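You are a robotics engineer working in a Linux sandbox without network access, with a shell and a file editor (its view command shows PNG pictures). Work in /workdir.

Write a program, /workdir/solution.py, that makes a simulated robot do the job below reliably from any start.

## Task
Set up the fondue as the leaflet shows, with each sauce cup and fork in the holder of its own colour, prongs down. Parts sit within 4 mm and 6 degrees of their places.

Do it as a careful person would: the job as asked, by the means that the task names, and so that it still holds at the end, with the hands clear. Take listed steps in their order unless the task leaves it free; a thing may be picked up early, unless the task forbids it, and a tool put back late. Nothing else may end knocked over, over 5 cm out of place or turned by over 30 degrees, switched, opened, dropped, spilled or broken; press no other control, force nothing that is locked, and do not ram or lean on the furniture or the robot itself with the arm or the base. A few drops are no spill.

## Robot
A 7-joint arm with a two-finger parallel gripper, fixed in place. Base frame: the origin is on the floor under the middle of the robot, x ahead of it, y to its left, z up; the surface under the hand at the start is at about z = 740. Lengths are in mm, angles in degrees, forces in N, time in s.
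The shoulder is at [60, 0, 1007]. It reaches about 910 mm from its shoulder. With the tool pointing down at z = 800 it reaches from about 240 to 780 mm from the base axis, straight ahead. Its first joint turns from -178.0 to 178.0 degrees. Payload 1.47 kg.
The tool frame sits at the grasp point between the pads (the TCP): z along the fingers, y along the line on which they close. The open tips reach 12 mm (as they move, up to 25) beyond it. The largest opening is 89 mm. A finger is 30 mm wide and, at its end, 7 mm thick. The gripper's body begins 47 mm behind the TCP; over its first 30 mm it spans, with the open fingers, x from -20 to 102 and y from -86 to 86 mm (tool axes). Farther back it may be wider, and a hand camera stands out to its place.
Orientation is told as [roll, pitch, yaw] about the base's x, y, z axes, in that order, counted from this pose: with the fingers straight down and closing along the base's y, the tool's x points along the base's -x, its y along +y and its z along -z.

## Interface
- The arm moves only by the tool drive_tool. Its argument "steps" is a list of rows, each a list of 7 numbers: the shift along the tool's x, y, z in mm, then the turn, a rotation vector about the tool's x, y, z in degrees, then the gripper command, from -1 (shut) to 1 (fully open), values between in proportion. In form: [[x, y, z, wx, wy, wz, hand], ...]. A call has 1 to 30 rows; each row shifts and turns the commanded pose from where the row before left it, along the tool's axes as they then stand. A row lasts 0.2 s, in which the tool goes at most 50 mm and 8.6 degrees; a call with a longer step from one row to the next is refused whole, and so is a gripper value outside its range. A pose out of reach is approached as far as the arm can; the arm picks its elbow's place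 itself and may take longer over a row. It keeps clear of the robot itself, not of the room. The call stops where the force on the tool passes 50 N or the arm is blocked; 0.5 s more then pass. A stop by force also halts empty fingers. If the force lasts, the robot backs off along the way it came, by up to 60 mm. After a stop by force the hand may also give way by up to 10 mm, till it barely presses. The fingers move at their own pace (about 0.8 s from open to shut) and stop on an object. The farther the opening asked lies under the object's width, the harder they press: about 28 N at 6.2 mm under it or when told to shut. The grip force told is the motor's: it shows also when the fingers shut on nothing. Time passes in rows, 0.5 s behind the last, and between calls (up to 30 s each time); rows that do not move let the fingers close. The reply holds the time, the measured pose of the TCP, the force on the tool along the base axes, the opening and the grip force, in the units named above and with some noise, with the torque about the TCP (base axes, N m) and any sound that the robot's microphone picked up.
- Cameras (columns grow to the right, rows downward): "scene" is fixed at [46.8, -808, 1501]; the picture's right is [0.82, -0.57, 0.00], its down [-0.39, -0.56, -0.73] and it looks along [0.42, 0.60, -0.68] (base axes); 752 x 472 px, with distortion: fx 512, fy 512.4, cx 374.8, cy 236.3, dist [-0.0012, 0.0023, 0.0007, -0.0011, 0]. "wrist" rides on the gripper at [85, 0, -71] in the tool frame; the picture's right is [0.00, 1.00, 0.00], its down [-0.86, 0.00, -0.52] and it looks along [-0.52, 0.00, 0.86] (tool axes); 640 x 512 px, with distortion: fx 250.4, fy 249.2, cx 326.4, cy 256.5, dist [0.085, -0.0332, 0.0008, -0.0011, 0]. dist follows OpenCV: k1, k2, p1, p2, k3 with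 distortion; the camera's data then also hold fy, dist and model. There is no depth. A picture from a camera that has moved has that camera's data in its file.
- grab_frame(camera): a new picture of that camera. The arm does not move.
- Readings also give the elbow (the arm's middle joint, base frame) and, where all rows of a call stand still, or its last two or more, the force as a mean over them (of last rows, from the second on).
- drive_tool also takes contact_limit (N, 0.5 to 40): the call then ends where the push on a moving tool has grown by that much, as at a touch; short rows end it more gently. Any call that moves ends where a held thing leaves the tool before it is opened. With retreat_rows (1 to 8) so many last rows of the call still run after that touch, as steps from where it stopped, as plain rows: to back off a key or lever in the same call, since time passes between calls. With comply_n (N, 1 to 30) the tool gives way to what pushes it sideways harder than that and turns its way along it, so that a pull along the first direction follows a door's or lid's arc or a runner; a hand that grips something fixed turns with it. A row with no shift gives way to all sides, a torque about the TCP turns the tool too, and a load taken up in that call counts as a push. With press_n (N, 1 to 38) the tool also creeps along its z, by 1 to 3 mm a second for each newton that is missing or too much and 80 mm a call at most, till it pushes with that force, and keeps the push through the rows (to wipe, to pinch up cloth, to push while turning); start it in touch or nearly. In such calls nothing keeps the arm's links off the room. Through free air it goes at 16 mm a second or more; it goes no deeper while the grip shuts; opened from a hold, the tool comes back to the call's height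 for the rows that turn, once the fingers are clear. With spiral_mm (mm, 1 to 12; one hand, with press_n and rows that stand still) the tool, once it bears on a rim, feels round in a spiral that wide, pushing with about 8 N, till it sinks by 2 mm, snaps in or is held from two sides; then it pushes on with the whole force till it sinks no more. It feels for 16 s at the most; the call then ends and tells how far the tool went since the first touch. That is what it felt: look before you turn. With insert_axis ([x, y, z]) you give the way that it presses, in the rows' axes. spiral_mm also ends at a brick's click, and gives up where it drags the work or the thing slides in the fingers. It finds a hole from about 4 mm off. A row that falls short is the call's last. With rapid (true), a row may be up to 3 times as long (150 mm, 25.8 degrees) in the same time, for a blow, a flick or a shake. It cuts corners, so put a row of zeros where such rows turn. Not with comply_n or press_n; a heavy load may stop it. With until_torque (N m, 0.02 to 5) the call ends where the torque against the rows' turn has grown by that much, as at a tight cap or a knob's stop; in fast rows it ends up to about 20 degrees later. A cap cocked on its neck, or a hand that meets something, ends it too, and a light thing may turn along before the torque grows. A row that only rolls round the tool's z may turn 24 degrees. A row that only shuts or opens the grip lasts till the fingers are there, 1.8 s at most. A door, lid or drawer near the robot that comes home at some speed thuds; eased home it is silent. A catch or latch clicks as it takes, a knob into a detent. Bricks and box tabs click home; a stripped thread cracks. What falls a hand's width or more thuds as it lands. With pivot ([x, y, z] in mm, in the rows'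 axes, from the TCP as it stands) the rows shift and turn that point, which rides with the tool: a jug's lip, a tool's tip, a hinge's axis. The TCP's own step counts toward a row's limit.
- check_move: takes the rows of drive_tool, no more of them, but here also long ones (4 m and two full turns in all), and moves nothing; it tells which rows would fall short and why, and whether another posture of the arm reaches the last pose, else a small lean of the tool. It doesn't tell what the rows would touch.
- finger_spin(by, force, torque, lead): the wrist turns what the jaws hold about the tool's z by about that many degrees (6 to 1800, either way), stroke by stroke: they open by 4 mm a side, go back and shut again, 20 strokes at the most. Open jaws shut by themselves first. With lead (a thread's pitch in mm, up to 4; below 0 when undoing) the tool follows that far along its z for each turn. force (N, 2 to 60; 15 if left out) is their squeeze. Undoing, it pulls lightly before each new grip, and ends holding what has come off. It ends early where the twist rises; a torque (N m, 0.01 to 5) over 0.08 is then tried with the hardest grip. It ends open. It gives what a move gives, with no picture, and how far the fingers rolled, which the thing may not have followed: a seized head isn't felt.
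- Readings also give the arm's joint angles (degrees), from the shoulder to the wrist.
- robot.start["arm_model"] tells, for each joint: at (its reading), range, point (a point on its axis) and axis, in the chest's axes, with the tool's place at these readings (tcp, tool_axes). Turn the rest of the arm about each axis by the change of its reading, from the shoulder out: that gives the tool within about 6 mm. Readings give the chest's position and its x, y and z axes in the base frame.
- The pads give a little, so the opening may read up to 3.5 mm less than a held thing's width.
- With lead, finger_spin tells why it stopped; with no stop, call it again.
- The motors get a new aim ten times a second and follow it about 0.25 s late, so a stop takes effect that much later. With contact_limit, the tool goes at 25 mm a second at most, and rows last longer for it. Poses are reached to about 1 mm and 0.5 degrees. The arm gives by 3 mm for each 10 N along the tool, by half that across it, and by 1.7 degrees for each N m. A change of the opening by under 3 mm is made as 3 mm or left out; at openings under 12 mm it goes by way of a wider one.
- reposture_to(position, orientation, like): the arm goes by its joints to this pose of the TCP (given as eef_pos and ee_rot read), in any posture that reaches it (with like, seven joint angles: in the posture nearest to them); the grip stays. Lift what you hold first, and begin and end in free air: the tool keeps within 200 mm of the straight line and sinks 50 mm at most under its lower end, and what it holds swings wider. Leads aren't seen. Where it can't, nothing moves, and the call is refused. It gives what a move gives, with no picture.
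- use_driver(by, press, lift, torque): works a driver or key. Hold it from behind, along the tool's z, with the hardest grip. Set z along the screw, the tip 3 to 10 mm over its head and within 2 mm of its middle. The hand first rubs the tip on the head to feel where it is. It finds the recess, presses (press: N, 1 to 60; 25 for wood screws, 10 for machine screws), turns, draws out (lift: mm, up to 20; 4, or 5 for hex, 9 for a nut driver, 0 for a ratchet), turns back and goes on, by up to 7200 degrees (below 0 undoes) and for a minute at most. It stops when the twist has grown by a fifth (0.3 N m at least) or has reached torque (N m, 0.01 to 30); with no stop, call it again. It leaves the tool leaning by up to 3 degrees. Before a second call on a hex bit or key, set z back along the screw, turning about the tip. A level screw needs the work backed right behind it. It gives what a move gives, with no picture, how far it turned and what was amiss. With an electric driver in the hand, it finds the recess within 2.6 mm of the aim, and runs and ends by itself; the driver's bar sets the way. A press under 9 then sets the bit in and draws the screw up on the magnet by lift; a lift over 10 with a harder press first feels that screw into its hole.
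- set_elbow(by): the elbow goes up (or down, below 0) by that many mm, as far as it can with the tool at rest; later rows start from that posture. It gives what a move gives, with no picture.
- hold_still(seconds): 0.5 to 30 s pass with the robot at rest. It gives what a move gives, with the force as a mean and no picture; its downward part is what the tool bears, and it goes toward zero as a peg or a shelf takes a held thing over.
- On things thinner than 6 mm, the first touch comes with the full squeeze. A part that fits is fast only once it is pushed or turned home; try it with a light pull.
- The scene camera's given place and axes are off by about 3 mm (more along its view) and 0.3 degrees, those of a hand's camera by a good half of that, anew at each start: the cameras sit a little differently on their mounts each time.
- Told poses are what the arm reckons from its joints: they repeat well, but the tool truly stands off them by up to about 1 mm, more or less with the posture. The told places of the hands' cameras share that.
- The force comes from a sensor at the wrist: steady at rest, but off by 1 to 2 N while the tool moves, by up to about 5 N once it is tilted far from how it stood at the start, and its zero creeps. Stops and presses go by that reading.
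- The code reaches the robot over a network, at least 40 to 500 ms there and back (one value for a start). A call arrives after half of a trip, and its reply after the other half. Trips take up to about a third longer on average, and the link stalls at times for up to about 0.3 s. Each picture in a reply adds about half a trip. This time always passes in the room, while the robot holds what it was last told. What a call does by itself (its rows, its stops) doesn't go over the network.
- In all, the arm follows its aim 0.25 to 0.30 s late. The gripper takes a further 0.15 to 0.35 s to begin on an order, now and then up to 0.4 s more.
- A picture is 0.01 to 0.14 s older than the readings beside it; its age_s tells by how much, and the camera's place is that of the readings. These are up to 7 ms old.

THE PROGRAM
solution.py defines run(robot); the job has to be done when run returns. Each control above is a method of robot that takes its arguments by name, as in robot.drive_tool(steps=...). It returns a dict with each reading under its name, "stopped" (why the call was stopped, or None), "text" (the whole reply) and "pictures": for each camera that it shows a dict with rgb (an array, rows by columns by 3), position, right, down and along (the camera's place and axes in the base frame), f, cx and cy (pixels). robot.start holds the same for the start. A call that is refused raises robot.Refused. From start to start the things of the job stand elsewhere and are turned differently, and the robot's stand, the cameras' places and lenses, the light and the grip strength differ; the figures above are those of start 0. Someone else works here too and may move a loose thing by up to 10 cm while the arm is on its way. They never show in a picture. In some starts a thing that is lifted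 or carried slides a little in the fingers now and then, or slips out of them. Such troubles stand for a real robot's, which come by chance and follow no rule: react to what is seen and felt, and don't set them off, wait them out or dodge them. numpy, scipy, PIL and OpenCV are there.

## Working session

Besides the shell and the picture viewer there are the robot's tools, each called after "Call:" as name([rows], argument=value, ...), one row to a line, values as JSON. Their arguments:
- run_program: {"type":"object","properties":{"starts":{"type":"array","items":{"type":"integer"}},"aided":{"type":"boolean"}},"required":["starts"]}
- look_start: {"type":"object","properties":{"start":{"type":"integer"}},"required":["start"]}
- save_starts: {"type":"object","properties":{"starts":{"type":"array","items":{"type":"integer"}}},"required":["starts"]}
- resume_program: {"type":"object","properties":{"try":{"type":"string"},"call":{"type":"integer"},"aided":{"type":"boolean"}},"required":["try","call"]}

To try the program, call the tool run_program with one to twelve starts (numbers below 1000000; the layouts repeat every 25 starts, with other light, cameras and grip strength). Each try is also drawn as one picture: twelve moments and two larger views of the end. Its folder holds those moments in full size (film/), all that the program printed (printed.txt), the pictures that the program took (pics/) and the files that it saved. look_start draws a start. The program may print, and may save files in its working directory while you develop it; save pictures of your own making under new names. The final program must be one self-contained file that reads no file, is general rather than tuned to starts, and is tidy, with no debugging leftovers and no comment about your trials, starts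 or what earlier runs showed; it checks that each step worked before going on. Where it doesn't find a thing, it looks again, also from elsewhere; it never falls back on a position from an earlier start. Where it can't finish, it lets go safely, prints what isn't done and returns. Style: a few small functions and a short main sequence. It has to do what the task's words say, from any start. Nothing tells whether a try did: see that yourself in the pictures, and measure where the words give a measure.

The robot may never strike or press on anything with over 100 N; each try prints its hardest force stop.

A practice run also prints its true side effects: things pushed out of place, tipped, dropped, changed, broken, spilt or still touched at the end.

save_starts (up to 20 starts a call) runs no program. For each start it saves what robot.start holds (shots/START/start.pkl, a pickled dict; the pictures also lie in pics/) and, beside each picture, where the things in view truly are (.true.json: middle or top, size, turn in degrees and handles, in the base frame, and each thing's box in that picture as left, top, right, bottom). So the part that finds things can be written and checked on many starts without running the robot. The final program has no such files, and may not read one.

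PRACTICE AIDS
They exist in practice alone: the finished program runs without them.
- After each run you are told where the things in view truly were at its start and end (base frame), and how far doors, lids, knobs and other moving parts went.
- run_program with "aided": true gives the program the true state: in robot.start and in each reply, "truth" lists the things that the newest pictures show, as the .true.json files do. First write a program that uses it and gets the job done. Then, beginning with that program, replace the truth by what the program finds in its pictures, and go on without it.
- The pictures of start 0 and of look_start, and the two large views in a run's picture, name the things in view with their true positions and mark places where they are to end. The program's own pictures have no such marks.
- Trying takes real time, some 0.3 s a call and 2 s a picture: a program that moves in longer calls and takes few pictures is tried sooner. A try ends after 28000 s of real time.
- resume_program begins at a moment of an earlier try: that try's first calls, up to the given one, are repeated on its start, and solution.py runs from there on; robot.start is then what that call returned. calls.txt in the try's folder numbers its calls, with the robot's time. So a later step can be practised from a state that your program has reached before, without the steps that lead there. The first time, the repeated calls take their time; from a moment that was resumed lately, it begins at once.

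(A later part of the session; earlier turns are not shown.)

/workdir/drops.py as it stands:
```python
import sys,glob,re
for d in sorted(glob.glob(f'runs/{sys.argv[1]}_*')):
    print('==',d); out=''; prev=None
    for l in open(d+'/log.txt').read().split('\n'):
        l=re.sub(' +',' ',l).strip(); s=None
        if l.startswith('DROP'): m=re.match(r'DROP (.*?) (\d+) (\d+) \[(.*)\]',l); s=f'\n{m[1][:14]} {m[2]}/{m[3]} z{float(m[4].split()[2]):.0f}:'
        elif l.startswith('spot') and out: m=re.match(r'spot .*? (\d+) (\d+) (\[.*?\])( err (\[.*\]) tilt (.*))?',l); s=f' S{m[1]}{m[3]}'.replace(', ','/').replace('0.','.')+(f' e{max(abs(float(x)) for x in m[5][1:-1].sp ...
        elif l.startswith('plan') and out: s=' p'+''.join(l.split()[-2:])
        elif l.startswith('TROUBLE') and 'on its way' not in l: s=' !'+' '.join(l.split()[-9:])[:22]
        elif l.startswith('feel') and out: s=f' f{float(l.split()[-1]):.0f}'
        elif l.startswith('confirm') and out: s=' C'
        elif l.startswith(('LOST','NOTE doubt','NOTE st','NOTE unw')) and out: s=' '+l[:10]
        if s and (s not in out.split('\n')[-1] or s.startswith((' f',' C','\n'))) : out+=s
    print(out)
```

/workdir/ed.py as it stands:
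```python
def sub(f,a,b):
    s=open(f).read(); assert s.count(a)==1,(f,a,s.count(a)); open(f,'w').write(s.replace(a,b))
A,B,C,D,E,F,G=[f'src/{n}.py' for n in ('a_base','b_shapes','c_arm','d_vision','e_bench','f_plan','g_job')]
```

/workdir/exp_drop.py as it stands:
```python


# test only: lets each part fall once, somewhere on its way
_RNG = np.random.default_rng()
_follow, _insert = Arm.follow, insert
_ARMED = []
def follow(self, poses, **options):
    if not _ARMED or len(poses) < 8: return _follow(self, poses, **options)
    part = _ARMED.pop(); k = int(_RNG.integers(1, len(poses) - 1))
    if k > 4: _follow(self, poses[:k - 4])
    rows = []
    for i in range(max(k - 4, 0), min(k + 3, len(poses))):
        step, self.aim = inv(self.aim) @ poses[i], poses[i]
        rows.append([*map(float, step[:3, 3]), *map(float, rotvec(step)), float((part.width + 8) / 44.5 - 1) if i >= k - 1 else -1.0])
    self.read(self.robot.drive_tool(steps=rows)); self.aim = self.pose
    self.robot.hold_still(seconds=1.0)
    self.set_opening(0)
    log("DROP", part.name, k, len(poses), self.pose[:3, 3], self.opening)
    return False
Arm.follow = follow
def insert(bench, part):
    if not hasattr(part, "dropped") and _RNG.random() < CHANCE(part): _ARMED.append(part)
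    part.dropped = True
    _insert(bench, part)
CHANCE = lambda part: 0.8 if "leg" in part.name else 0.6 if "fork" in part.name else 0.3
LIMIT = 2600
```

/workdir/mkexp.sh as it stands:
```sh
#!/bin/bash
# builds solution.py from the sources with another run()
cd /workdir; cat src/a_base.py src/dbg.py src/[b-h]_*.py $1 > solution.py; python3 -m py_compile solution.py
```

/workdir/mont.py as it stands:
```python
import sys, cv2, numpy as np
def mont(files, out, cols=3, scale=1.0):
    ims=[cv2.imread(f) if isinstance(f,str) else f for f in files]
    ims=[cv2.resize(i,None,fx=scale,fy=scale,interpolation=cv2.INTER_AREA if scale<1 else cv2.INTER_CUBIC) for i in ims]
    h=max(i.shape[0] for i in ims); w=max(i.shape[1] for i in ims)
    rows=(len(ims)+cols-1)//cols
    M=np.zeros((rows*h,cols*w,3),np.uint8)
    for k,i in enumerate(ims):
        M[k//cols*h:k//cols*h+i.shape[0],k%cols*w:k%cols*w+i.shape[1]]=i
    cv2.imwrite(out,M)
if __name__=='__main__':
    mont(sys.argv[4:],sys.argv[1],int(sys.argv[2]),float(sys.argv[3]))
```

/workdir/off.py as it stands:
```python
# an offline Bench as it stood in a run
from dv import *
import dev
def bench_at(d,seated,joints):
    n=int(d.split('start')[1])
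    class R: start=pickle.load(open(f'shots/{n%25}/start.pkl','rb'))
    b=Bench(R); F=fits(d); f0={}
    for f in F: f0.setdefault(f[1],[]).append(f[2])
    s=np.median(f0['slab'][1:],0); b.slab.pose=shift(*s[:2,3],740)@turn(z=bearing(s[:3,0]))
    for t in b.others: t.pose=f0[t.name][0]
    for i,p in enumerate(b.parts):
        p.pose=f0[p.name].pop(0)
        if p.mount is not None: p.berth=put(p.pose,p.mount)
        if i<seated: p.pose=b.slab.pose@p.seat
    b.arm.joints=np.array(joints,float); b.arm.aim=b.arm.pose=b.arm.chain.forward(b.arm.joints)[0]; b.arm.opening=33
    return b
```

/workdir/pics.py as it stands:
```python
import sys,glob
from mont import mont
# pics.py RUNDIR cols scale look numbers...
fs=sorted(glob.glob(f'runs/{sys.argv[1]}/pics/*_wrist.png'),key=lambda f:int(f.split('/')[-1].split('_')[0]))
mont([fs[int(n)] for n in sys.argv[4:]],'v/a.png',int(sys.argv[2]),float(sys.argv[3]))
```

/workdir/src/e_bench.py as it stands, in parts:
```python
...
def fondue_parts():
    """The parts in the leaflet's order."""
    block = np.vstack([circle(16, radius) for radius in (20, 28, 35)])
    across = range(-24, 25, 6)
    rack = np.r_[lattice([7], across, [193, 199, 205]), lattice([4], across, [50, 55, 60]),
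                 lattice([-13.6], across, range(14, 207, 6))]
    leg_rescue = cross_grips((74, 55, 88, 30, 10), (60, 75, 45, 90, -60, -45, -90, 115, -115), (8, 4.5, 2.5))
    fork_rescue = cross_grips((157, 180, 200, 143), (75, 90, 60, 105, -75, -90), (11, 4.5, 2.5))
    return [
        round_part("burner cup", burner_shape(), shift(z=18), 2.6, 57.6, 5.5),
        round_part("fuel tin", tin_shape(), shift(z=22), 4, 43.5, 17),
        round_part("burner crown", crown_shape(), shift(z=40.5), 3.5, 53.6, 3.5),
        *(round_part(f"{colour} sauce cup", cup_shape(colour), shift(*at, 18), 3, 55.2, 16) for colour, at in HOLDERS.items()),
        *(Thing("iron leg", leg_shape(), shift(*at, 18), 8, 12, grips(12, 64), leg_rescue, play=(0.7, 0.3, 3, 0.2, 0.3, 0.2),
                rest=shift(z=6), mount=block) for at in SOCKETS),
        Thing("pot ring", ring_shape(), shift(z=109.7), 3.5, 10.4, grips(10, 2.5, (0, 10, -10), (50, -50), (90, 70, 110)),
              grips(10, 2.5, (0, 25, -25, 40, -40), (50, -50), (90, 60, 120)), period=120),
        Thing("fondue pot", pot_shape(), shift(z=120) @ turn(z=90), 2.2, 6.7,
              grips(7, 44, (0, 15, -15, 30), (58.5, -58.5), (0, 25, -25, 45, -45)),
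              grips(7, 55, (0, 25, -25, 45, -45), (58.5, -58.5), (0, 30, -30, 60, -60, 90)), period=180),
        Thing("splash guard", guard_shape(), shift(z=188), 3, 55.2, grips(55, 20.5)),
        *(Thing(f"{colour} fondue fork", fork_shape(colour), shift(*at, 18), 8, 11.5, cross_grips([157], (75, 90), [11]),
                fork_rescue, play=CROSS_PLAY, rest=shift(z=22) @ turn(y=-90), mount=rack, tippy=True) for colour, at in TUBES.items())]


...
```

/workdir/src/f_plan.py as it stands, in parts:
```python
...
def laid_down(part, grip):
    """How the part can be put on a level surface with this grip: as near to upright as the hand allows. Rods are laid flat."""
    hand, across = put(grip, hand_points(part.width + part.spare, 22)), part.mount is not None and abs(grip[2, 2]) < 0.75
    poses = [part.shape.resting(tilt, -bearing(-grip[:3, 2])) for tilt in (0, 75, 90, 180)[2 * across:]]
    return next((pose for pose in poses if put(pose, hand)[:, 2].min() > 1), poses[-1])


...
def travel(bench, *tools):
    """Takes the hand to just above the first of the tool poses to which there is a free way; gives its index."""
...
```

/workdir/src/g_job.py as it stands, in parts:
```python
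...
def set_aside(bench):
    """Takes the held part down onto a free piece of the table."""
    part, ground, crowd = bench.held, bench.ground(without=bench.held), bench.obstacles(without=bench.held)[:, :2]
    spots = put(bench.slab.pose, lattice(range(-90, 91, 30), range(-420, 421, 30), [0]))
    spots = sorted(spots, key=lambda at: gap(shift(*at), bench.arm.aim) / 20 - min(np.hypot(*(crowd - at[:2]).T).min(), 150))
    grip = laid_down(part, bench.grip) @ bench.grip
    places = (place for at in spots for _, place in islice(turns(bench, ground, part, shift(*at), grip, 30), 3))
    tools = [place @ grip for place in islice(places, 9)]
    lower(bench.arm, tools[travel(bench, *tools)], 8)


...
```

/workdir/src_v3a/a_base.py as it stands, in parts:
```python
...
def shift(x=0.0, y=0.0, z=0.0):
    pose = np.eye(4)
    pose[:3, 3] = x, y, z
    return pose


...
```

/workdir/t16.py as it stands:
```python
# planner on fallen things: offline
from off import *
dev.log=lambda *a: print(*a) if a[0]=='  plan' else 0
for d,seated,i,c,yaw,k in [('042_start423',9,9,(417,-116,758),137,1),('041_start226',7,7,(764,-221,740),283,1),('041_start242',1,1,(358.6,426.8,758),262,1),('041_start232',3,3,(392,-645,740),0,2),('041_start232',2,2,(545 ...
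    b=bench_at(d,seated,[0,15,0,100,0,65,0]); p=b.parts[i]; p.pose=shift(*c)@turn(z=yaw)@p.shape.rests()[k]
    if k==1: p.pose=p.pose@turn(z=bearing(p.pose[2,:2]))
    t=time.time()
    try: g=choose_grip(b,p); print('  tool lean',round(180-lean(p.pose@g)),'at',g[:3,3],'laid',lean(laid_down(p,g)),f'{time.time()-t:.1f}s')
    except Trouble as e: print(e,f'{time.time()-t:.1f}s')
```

```bash
cd /workdir && python3 - <<'E'
from ed import *
sub(F,'''for tilt in (0, 75, 90, 180)[2 * across:]]''','''for tilt in ([90] if across else [0, 75, 90, 180])]''')
sub(G,'''    grip = laid_down(part, bench.grip) @ bench.grip
''','''    grip = shift(z=8) @ laid_down(part, bench.grip) @ bench.grip
''')
sub(G,'''tools[travel(bench, *tools)], 8)''','''tools[travel(bench, *tools)], 16)''')
sub(E,'''-90, 115, -115), (8, 4.5, 2.5))''','''-90, 115, -115), (8, 4.5, 2.5, 0.6))''')
E
export OMP_NUM_THREADS=1; python3 t16.py; ./mkexp.sh exp_drop.py
```

```text
  plan iron leg 17.315665014167955 [87, 10]
  tool lean 30 at [ 24.58   0.   100.46] laid 90.0 3.6s
there is no room to grip the iron leg 4.0s
  plan fuel tin 38.40366367812689 [10]
  tool lean 38 at [13.86  0.   20.98] laid 75.0 0.6s
  plan yellow sauce cup 35.49264741326054 [6]
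  tool lean 34 at [10.53  0.    8.37] laid 75.0 2.3s
  plan burner crown 36.95161168719166 [20]
  tool lean 35 at [  3.64   0.   -12.66] laid 75.0 0.9s
```

Call:
run_program(starts=[425,427,428,430,434,437], aided=true)

```text
start 425: the program ran to its end; ended at 531 s after 201 calls; force stops 0; side effects: none; picture: runs/043_start425/film.png
truly, at the start (base frame, mm): soapstone fondue slab middle [506.0, -45.0, 784.0], turned -91.0 degrees; burner cup middle [651.0, 153.0, 749.0], turned 85.0 degrees; fuel tin middle [689.0, 240.0, 756.0], turned -118.0 degrees; burner crown middle [605.0, 240.0, 748.0], turned 52.0 degrees; iron leg middle [671.0, -278.0, 798.0], turned -91.0 degrees; iron leg middle [671.0, -328.0, 798.0], turned -91.0 degrees; iron leg middle [670.0, -378.0, 798.0], turned -91.0 degrees; pot ring middle [315.0, 415.0, 748.0], turned 12.0 degrees; fondue pot middle [414.0, 222.0, 777.0], turned 9.0 degrees; splash guard middle [633.0, 452.0, 756.0], turned -34.0 degrees; green sauce cup middle [366.0, -238.0, 758.0], turned -87.0 degrees; red sauce cup middle [336.0, -362.0, 758.0], turned 55.0 degrees; blue sauce cup middle [487.0, -566.0, 758.0], turned 166.0 degrees; yellow sauce cup middle [382.0, -539.0, 758.0], turned 25.0 degrees; blue fondue fork middle [447.0, -367.0, 762.0], turned 1.0 degrees; yellow fondue fork middle [489.0, -366.0, 762.0], turned 1.0 degrees
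truly, at the end (base frame, mm): soapstone fondue slab middle [506.0, -45.0, 784.0], turned -91.0 degrees; burner cup middle [514.0, -40.0, 771.0], turned -139.0 degrees; fuel tin middle [689.0, 240.0, 756.0], turned -118.0 degrees; burner crown middle [605.0, 240.0, 748.0], turned 52.0 degrees; iron leg middle [671.0, -278.0, 798.0], turned -91.0 degrees; iron leg middle [671.0, -328.0, 798.0], turned -91.0 degrees; iron leg middle [670.0, -378.0, 798.0], turned -91.0 degrees; pot ring middle [315.0, 415.0, 748.0], turned 12.0 degrees; fondue pot middle [414.0, 222.0, 777.0], turned 9.0 degrees; splash guard middle [633.0, 452.0, 756.0], turned -34.0 degrees; green sauce cup middle [366.0, -238.0, 758.0], turned -87.0 degrees; red sauce cup middle [336.0, -362.0, 758.0], turned 55.0 degrees; blue sauce cup middle [487.0, -566.0, 758.0], turned 166.0 degrees; yellow sauce cup middle [382.0, -539.0, 758.0], turned 25.0 degrees; blue fondue fork middle [447.0, -367.0, 762.0], turned 1.0 degrees; yellow fondue fork middle [489.0, -366.0, 762.0], turned 1.0 degrees
burner cup: there is no room to grip the burner cup
burner cup: there is no room to grip the burner cup
burner cup: there is no room to grip the burner cup
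burner cup: there is no room to grip the burner cup
burner cup: there is no room to grip the burner cup
burner cup: there is no room to grip the burner cup
burner cup: there is no room to grip the burner cup
burner cup: there is no room to grip the burner cup
Not done: burner cup, fuel tin, burner crown, yellow sauce cup, blue sauce cup, red sauce cup, green sauce cup, iron leg, iron leg, iron leg, pot ring, fondue pot, splash guard, blue fondue fork, yellow fondue fork, red fondue fork, green fondue fork

start 427: the program ran to its end; ended at 948 s after 471 calls; force stops 0; side effects: none; picture: runs/043_start427/film.png
truly, at the start (base frame, mm): soapstone fondue slab middle [480.0, 10.0, 784.0], turned -89.0 degrees; burner cup middle [643.0, 215.0, 749.0], turned -58.0 degrees; fuel tin middle [705.0, 332.0, 756.0], turned -156.0 degrees; burner crown middle [547.0, 275.0, 748.0], turned -80.0 degrees; iron leg middle [671.0, -218.0, 798.0], turned -98.0 degrees; iron leg middle [664.0, -268.0, 798.0], turned -98.0 degrees; iron leg middle [657.0, -317.0, 798.0], turned -98.0 degrees; pot ring middle [382.0, 441.0, 748.0], turned 166.0 degrees; fondue pot middle [410.0, 271.0, 777.0], turned 2.0 degrees; splash guard middle [635.0, 467.0, 756.0], turned -32.0 degrees; green sauce cup middle [348.0, -185.0, 758.0], turned -90.0 degrees; red sauce cup middle [334.0, -299.0, 758.0], turned 47.0 degrees; blue sauce cup middle [438.0, -470.0, 758.0], turned 83.0 degrees; yellow sauce cup middle [329.0, -476.0, 758.0], turned -42.0 degrees; blue fondue fork middle [436.0, -294.0, 762.0], turned -2.0 degrees; yellow fondue fork middle [478.0, -295.0, 762.0], turned -2.0 degrees
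truly, at the end (base frame, mm): soapstone fondue slab middle [480.0, 10.0, 784.0], turned -89.0 degrees; burner cup middle [480.0, 10.0, 767.0], turned -77.0 degrees; burner crown middle [480.0, 10.0, 789.0], turned -100.0 degrees; iron leg middle [446.0, 66.0, 810.0], turned 15.0 degrees; iron leg middle [448.0, -46.0, 811.0], turned -82.0 degrees; iron leg middle [545.0, 12.0, 811.0], turned -14.0 degrees; pot ring middle [475.0, 2.0, 858.0], turned 151.0 degrees; fondue pot middle [480.0, 12.0, 897.0], turned 92.0 degrees; splash guard middle [480.0, 12.0, 945.0], turned -60.0 degrees; green sauce cup middle [560.0, -67.0, 776.0], turned -45.0 degrees; red sauce cup middle [400.0, 87.0, 776.0], turned 85.0 degrees; blue sauce cup middle [557.0, 90.0, 776.0], turned 119.0 degrees; yellow sauce cup middle [403.0, -70.0, 776.0], turned -2.0 degrees; blue fondue fork middle [601.0, 44.0, 868.0], turned -14.0 degrees; yellow fondue fork middle [462.0, -115.0, 868.0], turned 75.0 degrees; red fondue fork middle [455.0, 133.0, 868.0], turned -14.0 degrees
The fondue is set up.

start 428: the program ran to its end; ended at 658 s after 241 calls; force stops 0; side effects: none; picture: runs/043_start428/film.png
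truly, at the start (base frame, mm): soapstone fondue slab middle [480.0, 0.0, 784.0], turned -90.0 degrees; burner cup middle [634.0, 196.0, 749.0], turned -88.0 degrees; fuel tin middle [681.0, 305.0, 756.0], turned 71.0 degrees; burner crown middle [513.0, 263.0, 748.0], turned -100.0 degrees; iron leg middle [647.0, -208.0, 798.0], turned -104.0 degrees; iron leg middle [635.0, -256.0, 798.0], turned -104.0 degrees; iron leg middle [623.0, -305.0, 798.0], turned -104.0 degrees; pot ring middle [327.0, 445.0, 748.0], turned 161.0 degrees; fondue pot middle [371.0, 265.0, 777.0], turned 0.0 degrees; splash guard middle [556.0, 384.0, 756.0], turned 79.0 degrees; green sauce cup middle [323.0, -194.0, 758.0], turned -93.0 degrees; red sauce cup middle [325.0, -402.0, 758.0], turned -62.0 degrees; blue sauce cup middle [419.0, -485.0, 758.0], turned 86.0 degrees; yellow sauce cup middle [319.0, -500.0, 758.0], turned -116.0 degrees; blue fondue fork middle [421.0, -284.0, 762.0], turned -6.0 degrees; yellow fondue fork middle [463.0, -289.0, 762.0], turned -6.0 degrees
truly, at the end (base frame, mm): soapstone fondue slab middle [480.0, 0.0, 784.0], turned -90.0 degrees; burner cup middle [480.0, 1.0, 767.0], turned -107.0 degrees; fuel tin middle [480.0, 1.0, 778.0], turned 52.0 degrees; burner crown middle [480.0, 0.0, 789.0], turned -100.0 degrees; iron leg middle [588.0, -245.0, 749.0], turned -29.0 degrees; iron leg middle [635.0, -256.0, 798.0], turned -104.0 degrees; iron leg middle [545.0, 1.0, 810.0], turned -30.0 degrees; pot ring middle [327.0, 445.0, 748.0], turned 161.0 degrees; fondue pot middle [371.0, 265.0, 777.0], turned 0.0 degrees; splash guard middle [556.0, 384.0, 756.0], turned 79.0 degrees; green sauce cup middle [559.0, -78.0, 776.0], turned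 -53.0 degrees; red sauce cup middle [401.0, 79.0, 776.0], turned -25.0 degrees; blue sauce cup middle [559.0, 79.0, 776.0], turned 94.0 degrees; yellow sauce cup middle [402.0, -78.0, 776.0], turned -79.0 degrees; blue fondue fork middle [421.0, -284.0, 762.0], turned -6.0 degrees; yellow fondue fork middle [463.0, -289.0, 762.0], turned -6.0 degrees
iron leg: there is no room to grip the iron leg
iron leg: there is no room to grip the iron leg
iron leg: there is no room to grip the iron leg
iron leg: there is no room to grip the iron leg
iron leg: there is no room to grip the iron leg
iron leg: there is no room to grip the iron leg
iron leg: there is no room to grip the iron leg
iron leg: there is no room to grip the iron leg
iron leg: there is no room to grip the iron leg
Not done: iron leg, iron leg, pot ring, fondue pot, splash guard, blue fondue fork, yellow fondue fork, red fondue fork, green fondue fork

start 430: the program ran to its end; ended at 1170 s after 422 calls; force stops 0; side effects: none; picture: runs/043_start430/film.png
truly, at the start (base frame, mm): soapstone fondue slab middle [525.0, -89.0, 784.0], turned -93.0 degrees; burner cup middle [684.0, 121.0, 749.0], turned 110.0 degrees; fuel tin middle [680.0, 228.0, 756.0], turned -33.0 degrees; burner crown middle [532.0, 135.0, 748.0], turned 152.0 degrees; iron leg middle [644.0, -293.0, 798.0], turned -80.0 degrees; iron leg middle [653.0, -342.0, 798.0], turned -80.0 degrees; iron leg middle [662.0, -391.0, 798.0], turned -80.0 degrees; pot ring middle [409.0, 372.0, 748.0], turned 146.0 degrees; fondue pot middle [375.0, 173.0, 777.0], turned 0.0 degrees; splash guard middle [700.0, 397.0, 756.0], turned 11.0 degrees; green sauce cup middle [328.0, -269.0, 758.0], turned -95.0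 degrees; red sauce cup middle [359.0, -380.0, 758.0], turned -101.0 degrees; blue sauce cup middle [349.0, -461.0, 758.0], turned -76.0 degrees; yellow sauce cup middle [389.0, -572.0, 758.0], turned 80.0 degrees; blue fondue fork middle [425.0, -415.0, 762.0], turned 2.0 degrees; yellow fondue fork middle [467.0, -414.0, 762.0], turned 2.0 degrees
truly, at the end (base frame, mm): soapstone fondue slab middle [582.0, -97.0, 784.0], turned -88.0 degrees; burner cup middle [582.0, -97.0, 767.0], turned 110.0 degrees; fuel tin middle [583.0, -97.0, 778.0], turned -35.0 degrees; burner crown middle [582.0, -97.0, 789.0], turned 85.0 degrees; iron leg middle [647.0, -94.0, 810.0], turned -3.0 degrees; iron leg middle [493.0, -31.0, 810.0], turned -19.0 degrees; iron leg middle [571.0, -370.0, 746.0], turned 2.0 degrees; pot ring middle [409.0, 372.0, 748.0], turned 146.0 degrees; fondue pot middle [375.0, 173.0, 777.0], turned 0.0 degrees; splash guard middle [700.0, 397.0, 756.0], turned 11.0 degrees; green sauce cup middle [750.0, -187.0, 758.0], turned -137.0 degrees; red sauce cup middle [627.0, -63.0, 776.0], turned 54.0 degrees; blue sauce cup middle [658.0, -16.0, 776.0], turned -9.0 degrees; yellow sauce cup middle [723.0, -235.0, 768.0], turned -158.0 degrees; blue fondue fork middle [425.0, -415.0, 762.0], turned 2.0 degrees; yellow fondue fork middle [467.0, -414.0, 762.0], turned 2.0 degrees
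iron leg: there is no free way for the arm
iron leg: there is no free way for the arm
iron leg: the iron leg has to be laid down and taken anew
iron leg: the iron leg does not go into its seat
iron leg: there is no room to grip the iron leg
iron leg: there is no room to grip the iron leg
iron leg: there is no room to grip the iron leg
iron leg: there is no room to grip the iron leg
iron leg: there is no room to grip the iron leg
iron leg: there is no room to grip the iron leg
iron leg: there is no room to grip the iron leg
iron leg: there is no room to grip the iron leg
iron leg: there is no room to grip the iron leg
Not done: iron leg, pot ring, fondue pot, splash guard, blue fondue fork, yellow fondue fork, red fondue fork, green fondue fork

start 434: the program ran to its end; ended at 808 s after 317 calls; force stops 0; side effects: none; picture: runs/043_start434/film.png
truly, at the start (base frame, mm): soapstone fondue slab middle [480.0, 0.0, 784.0], turned -90.0 degrees; burner cup middle [597.0, 206.0, 749.0], turned -77.0 degrees; fuel tin middle [699.0, 337.0, 756.0], turned -95.0 degrees; burner crown middle [576.0, 300.0, 748.0], turned 78.0 degrees; iron leg middle [662.0, -239.0, 798.0], turned -108.0 degrees; iron leg middle [646.0, -286.0, 798.0], turned -108.0 degrees; iron leg middle [631.0, -334.0, 798.0], turned -108.0 degrees; pot ring middle [401.0, 477.0, 748.0], turned -21.0 degrees; fondue pot middle [375.0, 256.0, 777.0], turned 3.0 degrees; splash guard middle [578.0, 429.0, 756.0], turned -103.0 degrees; green sauce cup middle [349.0, -222.0, 758.0], turned -98.0 degrees; red sauce cup middle [342.0, -321.0, 758.0], turned 155.0 degrees; blue sauce cup middle [443.0, -478.0, 758.0], turned -53.0 degrees; yellow sauce cup middle [326.0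, -462.0, 758.0], turned -43.0 degrees; blue fondue fork middle [419.0, -304.0, 762.0], turned -5.0 degrees; yellow fondue fork middle [461.0, -307.0, 762.0], turned -5.0 degrees
truly, at the end (base frame, mm): soapstone fondue slab middle [480.0, 0.0, 784.0], turned -90.0 degrees; burner cup middle [479.0, 0.0, 767.0], turned -110.0 degrees; fuel tin middle [480.0, 1.0, 778.0], turned -130.0 degrees; burner crown middle [479.0, 0.0, 789.0], turned 46.0 degrees; iron leg middle [539.0, -23.0, 810.0], turned -19.0 degrees; iron leg middle [646.0, -286.0, 798.0], turned -108.0 degrees; iron leg middle [631.0, -334.0, 798.0], turned -108.0 degrees; pot ring middle [398.0, 475.0, 748.0], turned -28.0 degrees; fondue pot middle [375.0, 256.0, 777.0], turned 3.0 degrees; splash guard middle [578.0, 429.0, 756.0], turned -103.0 degrees; green sauce cup middle [558.0, -78.0, 776.0], turned -56.0 degrees; red sauce cup middle [401.0, 79.0, 776.0], turned -146.0 degrees; blue sauce cup middle [558.0, 79.0, 776.0], turned -43.0 degrees; yellow sauce cup middle [401.0, -79.0, 776.0], turned 10.0 degrees; blue fondue fork middle [419.0, -304.0, 762.0], turned -5.0 degrees; yellow fondue fork middle [461.0, -307.0, 762.0], turned -5.0 degrees
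iron leg: the iron leg is not in the fingers
iron leg: the iron leg is not in the fingers
iron leg: there is no room to grip the iron leg
iron leg: there is no room to grip the iron leg
iron leg: there is no room to grip the iron leg
iron leg: there is no room to grip the iron leg
iron leg: there is no room to grip the iron leg
iron leg: there is no room to grip the iron leg
iron leg: there is no room to grip the iron leg
Not done: iron leg, iron leg, iron leg, pot ring, fondue pot, splash guard, blue fondue fork, yellow fondue fork, red fondue fork, green fondue fork

start 437: the program ran to its end; ended at 2086 s after 927 calls; force stops 0; side effects: none; picture: runs/043_start437/film.png
truly, at the start (base frame, mm): soapstone fondue slab middle [511.0, -44.0, 784.0], turned -92.0 degrees; burner cup middle [614.0, 162.0, 749.0], turned -81.0 degrees; fuel tin middle [730.0, 272.0, 756.0], turned 57.0 degrees; burner crown middle [570.0, 331.0, 748.0], turned 92.0 degrees; iron leg middle [670.0, -304.0, 798.0], turned -96.0 degrees; iron leg middle [665.0, -354.0, 798.0], turned -96.0 degrees; iron leg middle [660.0, -404.0, 798.0], turned -96.0 degrees; pot ring middle [406.0, 425.0, 748.0], turned -45.0 degrees; fondue pot middle [416.0, 227.0, 777.0], turned 2.0 degrees; splash guard middle [670.0, 456.0, 756.0], turned 100.0 degrees; green sauce cup middle [356.0, -249.0, 758.0], turned -91.0 degrees; red sauce cup middle [348.0, -323.0, 758.0], turned -90.0 degrees; blue sauce cup middle [315.0, -401.0, 758.0], turned -33.0 degrees; yellow sauce cup middle [368.0, -569.0, 758.0], turned -172.0 degrees; blue fondue fork middle [438.0, -381.0, 762.0], turned 7.0 degrees; yellow fondue fork middle [480.0, -375.0, 762.0], turned 7.0 degrees
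truly, at the end (base frame, mm): soapstone fondue slab middle [511.0, -44.0, 784.0], turned -92.0 degrees; burner cup middle [512.0, -44.0, 767.0], turned -105.0 degrees; fuel tin middle [513.0, -44.0, 778.0], turned 29.0 degrees; burner crown middle [514.0, -43.0, 789.0], turned 63.0 degrees; iron leg middle [477.0, -99.0, 810.0], turned 133.0 degrees; iron leg middle [576.0, -45.0, 811.0], turned 74.0 degrees; iron leg middle [481.0, 13.0, 810.0], turned 171.0 degrees; pot ring middle [521.0, -44.0, 858.0], turned -92.0 degrees; fondue pot middle [512.0, -44.0, 896.0], turned -92.0 degrees; splash guard middle [511.0, -44.0, 944.0], turned 91.0 degrees; green sauce cup middle [588.0, -125.0, 776.0], turned -8.0 degrees; red sauce cup middle [436.0, 37.0, 776.0], turned -29.0 degrees; blue sauce cup middle [593.0, 32.0, 776.0], turned 29.0 degrees; yellow sauce cup middle [431.0, -120.0, 776.0], turned -135.0 degrees; blue fondue fork middle [633.0, -10.0, 868.0], turned 167.0 degrees; yellow fondue fork middle [485.0, -167.0, 868.0], turned 73.0 degrees
iron leg: the iron leg does not stay in sight
iron leg: the iron leg does not stay in sight
iron leg: the iron leg has to be laid down and taken anew
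blue fondue fork: the blue fondue fork is not in the fingers
red fondue fork: there is no room to grip the red fondue fork
red fondue fork: the red fondue fork is not in the fingers
red fondue fork: there is no room to grip the red fondue fork
red fondue fork: the red fondue fork is not in the fingers
The fondue is set up.
```

```bash
cd /workdir && python3 drops.py 043 | cut -c1-420
```

```text
== runs/043_start425

burner cup 2/20 z792: S3[.41/.41/.27/.17/.18/.35/.34/.42/.11] e10 t7.6/0 p2.24[1] f-6 f-6 f-6 f-6 f-6 f-5 f-5 f-6 f-5 f-4 C NOTE doubt S3[.25/.25/.27/.14/.13/.24/.25/.29/.27] e194 t41.7/9 S3[.24/.2/.23/.19/.2/.27/.24/.16/.26] e283 t180.0/9 !there is no room to gr S3[.33/.31/.22/.22/.2/.25/.25/.29/.18] e291 t0.0/9 S3[.23/.23/.2/.2/.17/.29/.21/.21/.21] e289 t180.0/9 S3[.25/.28/.22/.2/.2/.27/.27/.23/.24] e290 t0.0/9 S3[
== runs/043_start427

fuel tin 10/25 z808: S3[.7/.7/.38/.31/.22/.65/.33/.59/-.0] e1 t0.0/0 p0.0[0] f1 C p0.31[0]
burner crown 9/18 z821: S3[.35/.35/.27/.19/.17/.35/.33/.64/-.0] e1 t28.7/29 p1.01[0] f1 C p0.0[0] f1 C p0.02[0] f-0 C f2 C f1 C p0.75[0]
iron leg 10/30 z877: S3[.16/.18/.25/.25/.5/.57/.06] e2 t88.3/88 p8.63[19] f-0 C p0.44[0] f26 f7 C NOTE doubt S3[.16/.16/.18/.15/.15/.36/.01] e120 t54.3/0 p1.25[0] S3[.21/.21/.22/.25/.23/.41/.01] e1 t0.4/0 p0.0[0] f-0 C p0.2[0] f2 C p0.05[0] f0 C p0.39[0] f0 C p0.76[1] f8 f7 f6 f1 C p4.16[0]
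blue fondue fo 22/40 z851: S3[.46/.09/.08/.71/.46/.63/.1] e2 t88.0/90 p8.75[10] f-0 C p3.93[0] f0 C p4.04[0] f0 C p3.18[0]
green fondue f 3/47 z814: S3[.61/.07/.1/.43/.59/.53/.18] p3.19[0] f0 C
== runs/043_start428

iron leg 19/28 z906: S3[.37/.33/.41/.14/.17/.23/-.02] e0 t0.0/0 p0.0[0] f-0 C p0.21[0]
iron leg 5/28 z872: S3[.17/.22/.31/.23/.29/.18/-.02] e12 t0.0/0 S3[.17/.2/.2/.32/.3/.32/.0] e4 t90.0/87 !there is no room to gr S3[.19/.2/.22/.31/.29/.36/.33] e2 t86.7/87 S3[.21/.18/.2/.35/.27/.34/.41] e1 t86.9/87 S3[.18/.16/.21/.27/.29/.32/.42] e1 t86.6/87 S3[.19/.18/.19/.27/.3/.35/.4] e1 t86.6/87 S3[.19/.16/.18/.25/.28/.28/.41] e1 t86.1/87 S3[.19/.18/.2/.25/.28/.32/.4] e1 t86.6/87 S3[.19/.17/.23/.27/.28/.3/.41] e1 
== runs/043_start430

burner crown 9/18 z837: S3[.38/.38/.32/.18/.16/.38/.34/.54/-.0] e2 t28.7/29 p1.03[0] f1 C p0.04[0] f0 C p0.03[0] f0 C p0.11[0] f-0 C f1 C p0.25[0] f-1 C p0.64[0]
iron leg 21/26 z906: S3[.2/.15/.27/.41/.32/.41/.03] e1 t90.0/90 p11.48[100] NOTE unwin !TROUBLE there is no fr S3[.1/.12/.11/.44/.26/.39/.39] e1 t90.0/90 p41.25[162] p12.21[105] p42.22[165] p12.51[89] p41.28[166] S3[.12/.13/.13/.44/.27/.39/.45] e1 t88.7/90 p41.51[169] p11.26[35] !leg has to be laid dow S3[.18/.17/.16/.73/.32/.65/.73] e2 t89.7/90 p8.4[20] f-12 f-11 f-11 f-11 f-10 f-10 f-11 f-11 f-10 f-11 f-12 f-11 f-1
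iron leg 5/21 z876: S3[.21/.21/.16/.64/.43/.58/.13] e1 t90.0/90 !there is no room to gr S3[.14/.17/.16/.62/.42/.55/.62] e0 t89.9/90 S3[.14/.14/.17/.62/.41/.56/.64] e0 t89.5/90 S3[.14/.15/.16/.62/.39/.54/.62] e0 t89.8/90 S3[.14/.14/.16/.61/.41/.49/.63] e0 t89.8/90 S3[.14/.15/.16/.62/.44/.55/.62] e1 t89.9/90 S3[.15/.15/.14/.64/.41/.55/.63] e1 t90.0/90 S3[.15/.16/.16/.62/.41/.55/.63] e0 t90.2/90 S3[.15/.15/.18/.6/.42/.5
== runs/043_start434

fuel tin 12/25 z827: S3[.69/.7/.37/.35/.23/.7/.36/.6/-.01] e0 t0.0/0 p0.0[0] f1 C p0.3[0] S3[.73/.73/.29/.16/.12/.73/.33/.63/-.01] e0 t0.0/0
burner crown 3/21 z788: S3[.65/.65/.38/.17/.12/.64/.37/.58/-.0] e0 t0.0/0 p0.3[0] f1 C p0.0[0] f1 C p0.03[0] f0 C f0 C p0.02[0] f1 C p0.43[0]
iron leg 24/27 z890: S3[.13/.15/.12/.1/.16/.21/.02] e144 t34.1/0 S3[.12/.11/.1/.12/.14/.12/.02] e152 t90.0/0 S7[.2/.2/.2/.26/.25/.18/.05] e446 t90.0/0 S3[.12/.12/.09/.24/.22/.28/.0] e515 t82.7/0 p11.74[29] !TROUBLE the iron leg i S3[.12/.12/.11/.3/.25/.29/.3] e513 t83.5/0 S3[.1/.1/.1/.26/.26/.28/.31] e514 t81.9/0 p11.64[29] NOTE unwin S3[.13/.12/.14/.35/.27/.31/.33] e526 t90.0/0 !there is no room to gr S3[.13/.12/.12
== runs/043_start437

iron leg 6/26 z871: S3[.13/.16/.16/.62/.34/.55/.02] e1 t90.0/90 p12.7[88] f-0 C p0.76[1] NOTE unwin
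iron leg 7/29 z890: S3[.18/.19/.15/.68/.41/.61/.02] e1 t90.0/90 p8.69[19] f0 C p0.6[0]
iron leg 11/20 z869: S3[.15/.15/.18/.23/.3/.25/.05] e1 t90.0/90 S3[.14/.18/.17/.17/.31/.3/-.01] e1 t90.0/90 p13.47[78] S3[.19/.16/.17/.17/.31/.26/.21] e1 t90.0/90 S3[.14/.17/.18/.16/.3/.26/.22] e1 t90.0/90 p42.2[185] S3[.18/.19/.21/.2/.33/.27/.29] e1 t90.0/90 S3[.16/.11/.18/.13/.31/.28/.29] e1 t90.0/90 p12.16[105] p12.16[35] p[100,10] !TROUBLE the iron leg d S3[.17/.17/.17/.18/.3/.27/.29] e1 t90.0/90 S3[.16/.16/.17/.
pot ring 10/35 z788: S3[.58/.58/.25/.11/.08/.51/-.02] e0 t0.0/0 p0.11[0] f0 C p0.35[0] f-0 C p0.96[1]
splash guard 1/32 z808: S3[.71/.7/.27/.09/.08/.39/.35/.63/.23] e0 t0.0/0 p0.98[1] f3 C p4.07[0]
blue fondue fo 35/42 z1014: S3[.42/.11/.13/.55/.4/.48/-.0] e2 t88.0/90 p10.56[46] f5 !the blue fondue fork i NOTE unwin S3[.09/.12/.11/.11/.1/.54/.0] e1 t102.8/102 p4.75[1] f-0 C p3.98[0]
yellow fondue  2/40 z813: S3[.66/.06/.06/.43/.6/.57/.25] e0 t90.0/90 p5.16[1] f69 f69 f-1 C p4.15[0]
red fondue for 34/37 z1012: S3[.28/.1/.09/.35/.24/.12/.01] !is no room to grip the S3[.31/.13/.03/.4/.28/.51/.35] p11.38[29] !the red fondue fork is S3[.37/.17/.0/.44/.33/.43/-.0] S3[.36/.09/.11/.42/.34/.47/.39] p10.95[11] f-2 S3[.41/.07/.07/.11/.34/.54/.05] p9.35[9] f-1 C NOTE doubt S3[.12/.28/.33/.11/.11/.15/.45] p4.91[0] f-1 C p4.21[1] p5.37[1]
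green fondue f 41/44 z1007: S3[.37/.15/.0/.45/.36/.4/.01] p9.7[46] f3 C NOTE unwin
```

```bash
cd /workdir && awk '/DROP iron/{c++} c==1' runs/043_start430/log.txt | grep -v "^   off\|predict" | sed 's/  */ /g' | cut -c1-170 | awk '/TROUBLE.*laid/{p=1} p' | sed -n '1,200p' | grep -v "read.*\] *$" | head -40; echo; awk '/DROP iron/{c++} c==1' runs/043_start430/log.txt | grep "NOTE moved" | head -5
```

```text
TROUBLE the iron leg has to be laid down and taken anew
PART iron leg
 route 22 top 886.28 [625.9 220.1 799.6] [663.5 19.4 250.8 -0.2 -45. ]
 read 579.5 [625.8 220.5 772.3] [-0.4, -0.2, -0.1] 11.6 [ 24. 68. 26. 52. -56. 99. -40.] stopped in row 11: the force on the tool changed by as much as was ask 
 route 14 top 940.28 [579.9 184.5 940.3] [608.6 17.7 248.1 0. 15. ]
 look 54
 elbow [ -3. 14. 19. 107. 12. 55. -76.]
 route 15 top 940.65 [597.5 169.1 937. ] [620.9 15.8 180. 0. 18. ]
 look 55
 route 15 top 940.28 [590.8 146.6 940.3] [608.7 13.9 111.9 0. 15. ]
 look 56
 spot iron leg 3 170 [0.18, 0.17, 0.16, 0.73, 0.32, 0.65, 0.73] err [-0.3 -0.3 -1.8] tilt 89.7/90
 plan iron leg 8.4 [20]
 route 28 top 940.59 [624.5 139.7 799.4] [639.9 12.6 257.1 0. 44.7]
 look 57
 refit iron leg 0.52 moved [ 0.2 -0.2 0.3] [-0. 0. 0.1] err [ 0.1 -0.6 -1.5] tilt 89.7/90
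 look 58
 refit iron leg 0.42 moved [0.1 0.4 0.5] [ 0.1 0. -0.4] err [ 0.1 0.1 -1.5] tilt 89.5/90
 elbow [ -10. 38. 12. 102. 48. 53. -125.]
 route 24 top 895.73 [514.9 -20.4 892.4] [515.3 -2.3 209.5 -0.7 -45.1]
 look 59
 refit iron leg 0.16 moved [-1.1 -0.5 -1.3] [0.1 0.1 0. ] err [-18.5 -10.8 -7.5] tilt 0.2/40
 refit slab -0.0 moved [-0.5 0.4 0.5] [0. 0. 0.2] err [-58.2 8.2 0.5] tilt 0.0/0
 feel iron leg 0 False -12.28
 look 60
 refit iron leg 0.13 moved [ 0.1 -0.5 -0.6] [-0.1 -0.1 0. ] err [-18.8 -10.7 -7.5] tilt 0.2/40
 refit slab -0.01 moved [-0.7 0. 0. ] [0. 0. 0.1] err [-58.4 7.8 0. ] tilt 0.0/0
 feel iron leg 1 False -10.74
 feel iron leg 2 False -10.94
 feel iron leg 3 False -11.24
 look 61
 refit iron leg 0.15 moved [0.8 0.4 0.4] [ 0.1 -0.1 -0. ] err [-18.7 -9.9 -7.4] tilt 0.1/40
 refit slab -0.01 moved [-0.6 -0.2 0.2] [ 0. 0. -0.1] err [-58.3 7.6 0.2] tilt 0.0/0
 feel iron leg 4 False -10.16
 look 62
 refit iron leg 0.18 moved [ 0.5 -0.4 -0.2] [-0.1 -0.1 0. ] err [-17.5 -10.9 -7.8] tilt 0.5/40
 refit slab -0.01 moved [-0.5 -0.3 0.1] [ 0. 0. -0.2] err [-58.2 7.5 0.1] tilt 0.0/0
 feel iron leg 5 False -10.15
 feel iron leg 6 False -11.35
 feel iron leg 7 False -10.85

NOTE moved soapstone fondue slab [525.0, -89.0, 784.0] [584.0, -98.0, 790.0]
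NOTE moved burner cup [525.0, -89.0, 767.0] [583.0, -98.0, 773.0]
NOTE moved fuel tin [525.0, -89.0, 778.0] [584.0, -97.0, 784.0]
NOTE moved burner crown [524.0, -89.0, 789.0] [584.0, -98.0, 795.0]
NOTE moved green sauce cup [600.0, -172.0, 776.0] [750.0, -187.0, 758.0]
```

View /workdir/runs/043_start430/film.png

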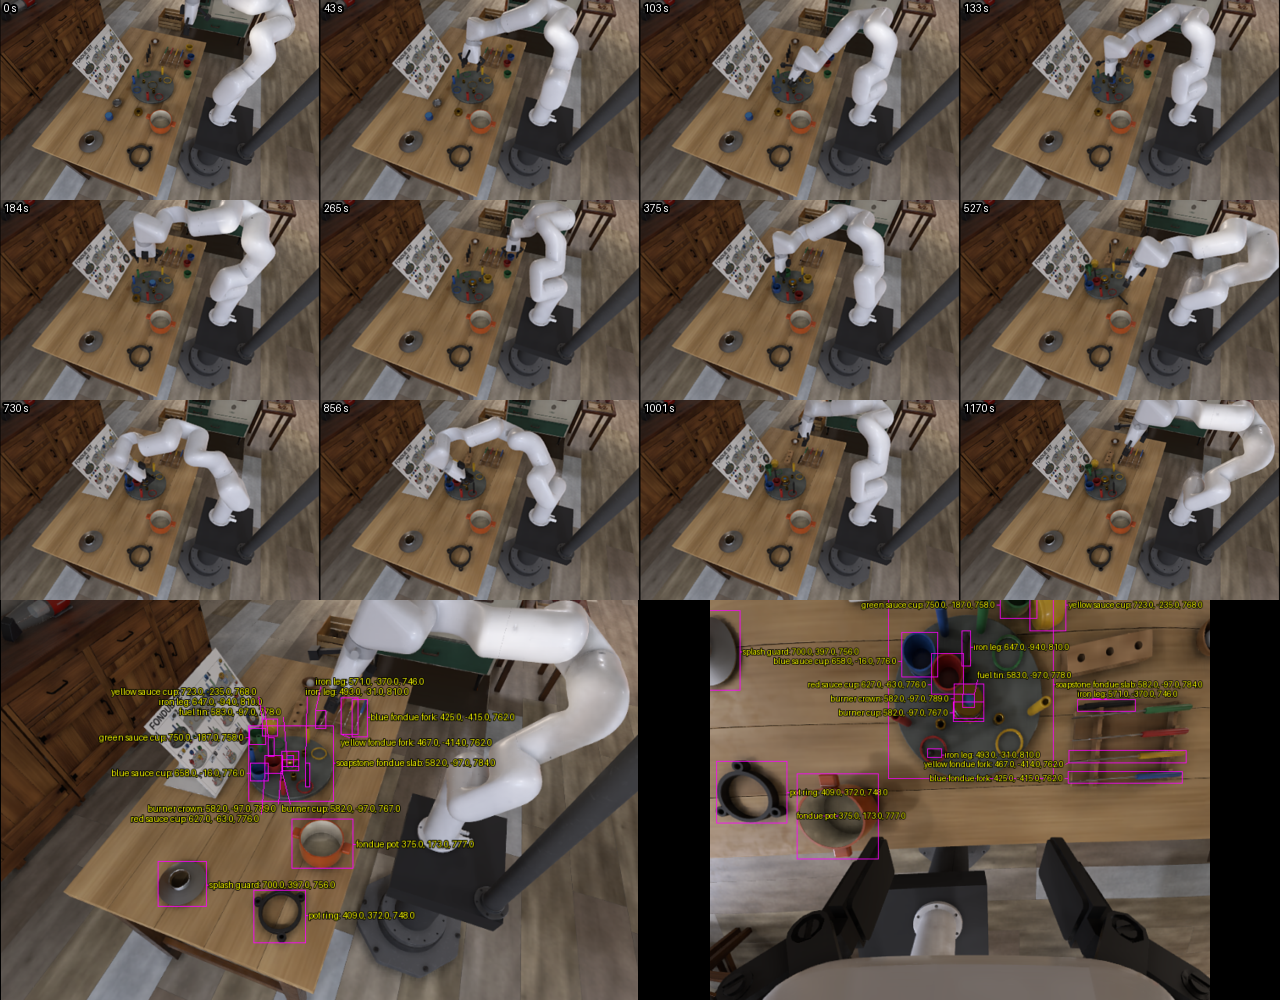

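```bash
cd /workdir && awk '/DROP iron/{c++} c==1' runs/043_start430/log.txt | grep -v "^   off\|predict" | sed 's/  */ /g' | cut -c1-190 | awk '/spot iron/{p=1} p{print} /NOTE moved soap/{exit}'
```

```text
(no output)
```

```bash
cd /workdir && awk '/DROP iron/{c++} c==1' runs/043_start430/log.txt | grep -v "^   off" | sed 's/  */ /g' | cut -c1-190 > /tmp/x.txt; n=$(grep -n "NOTE moved soap" /tmp/x.txt | head -1 | cut -d: -f1); echo $n; head -$n /tmp/x.txt | tail -45; grep -n "thud\|sound" runs/043_start430/log.txt | head -5 | cut -c1-250
```

```text
11
DROP iron leg 21 26 [494.4 -31.7 906.1] 0.0
TROUBLE the arm was stopped on its way
PART iron leg
 read 404.5 [494.4 -31.8 906.2] [-0.1, -0.4, -0.1] 30.0 [-15. -2. 10. 130. 1. 52. -3.] 
 read 406.1 [494.1 -31.9 968.3] [0.0, -0.6, -0.1] 30.0 [-15. -7. 10. 124. 2. 62. -3.] 
 read 408.2 [494.3 -31.9 968.1] [0.1, -0.5, -0.2] 88.8 [-15. -6. 10. 124. 2. 62. -3.] 
 predict [ -5. -20. -3. 124. 14. 73. -79.]
 route 15 top 1060.24 [ 453.5 -9.4 1060.2] [453.6 -1.2 247.5 -0. 15. ]
 read 412.2 [ 453.4 -9.3 1060.6] [0.7, -0.1, -0.5] 88.8 [ -8. -20. -2. 124. 15. 73. -79.] 
 look 38
NOTE moved soapstone fondue slab [525.0, -89.0, 784.0] [584.0, -98.0, 790.0]
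```

```bash
cd /workdir && n=$(grep -n "DROP iron" runs/043_start430/log.txt | head -1 | cut -d: -f1); head -$((n+1)) runs/043_start430/log.txt | tail -16 | sed 's/  */ /g' | cut -c1-220; python3 pics.py 043_start430 2 0.8 38 39; grep -n "40[0-4]\.[0-9]" runs/043_start430/calls.txt | cut -c1-200 | head
```

```text
 off 16 [ 0.1 -0.2 -0.5] [ 0.4 -0. 0.2]
 look 37
 refit iron leg 0.4 moved [-0.3 0.1 0. ] [0. 0. 0.] err [-1. 0.4 0.5] tilt 0.0/0
 read 387.0 [ 652.4 -341.8 896.2] [-0.2, -0.4, 0.2] 33.6 [-28. 49. -3. 56. 2. 74. 26.] 
 off 1 [ 0.4 -0.2 0.1] [-0.2 -0.2 -0.2]
 read 390.6 [ 651.9 -341.6 834.5] [0.1, -0.4, 0.1] 33.6 [-28. 52. -3. 62. 3. 66. 26.] 
 off 13 [-0.1 0. -0.5] [-0.1 -0.2 -0.2]
 read 392.3 [ 652.2 -341.7 835.5] [0.3, -0.2, 1.6] 12.0 [-28. 52. -3. 62. 3. 66. 25.] 
 predict [-16. 4. 12. 134. -1. 42. -1.]
 route 26 top 909.98 [494.5 -31.4 890.5] [495.5 -3.6 181.2 -0.3 0.1]
 read 397.0 [ 536.8 -143.2 910.8] [-0.1, -0.6, -0.7] 12.0 [-21. 9. 5. 116. -0. 56. 6.] 
 off 17 [-0.8 -0.4 0.9] [0.1 0.2 0.2]
 read 399.3 [494.1 -31.6 905.7] [-0.4, -0.4, -0.4] 20.0 [-15. -2. 10. 130. 1. 52. -3.] 
 read 402.8 [494.4 -31.7 906.1] [-0.2, -0.4, -0.1] 0.0 [-15. -2. 10. 130. 1. 52. -3.] 
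DROP iron leg 21 26 [494.4 -31.7 906.1] 0.0
TROUBLE the arm was stopped on its way
159:159 401.2 s hold_still
160:160 402.8 s drive_tool
161:161 404.5 s drive_tool
```

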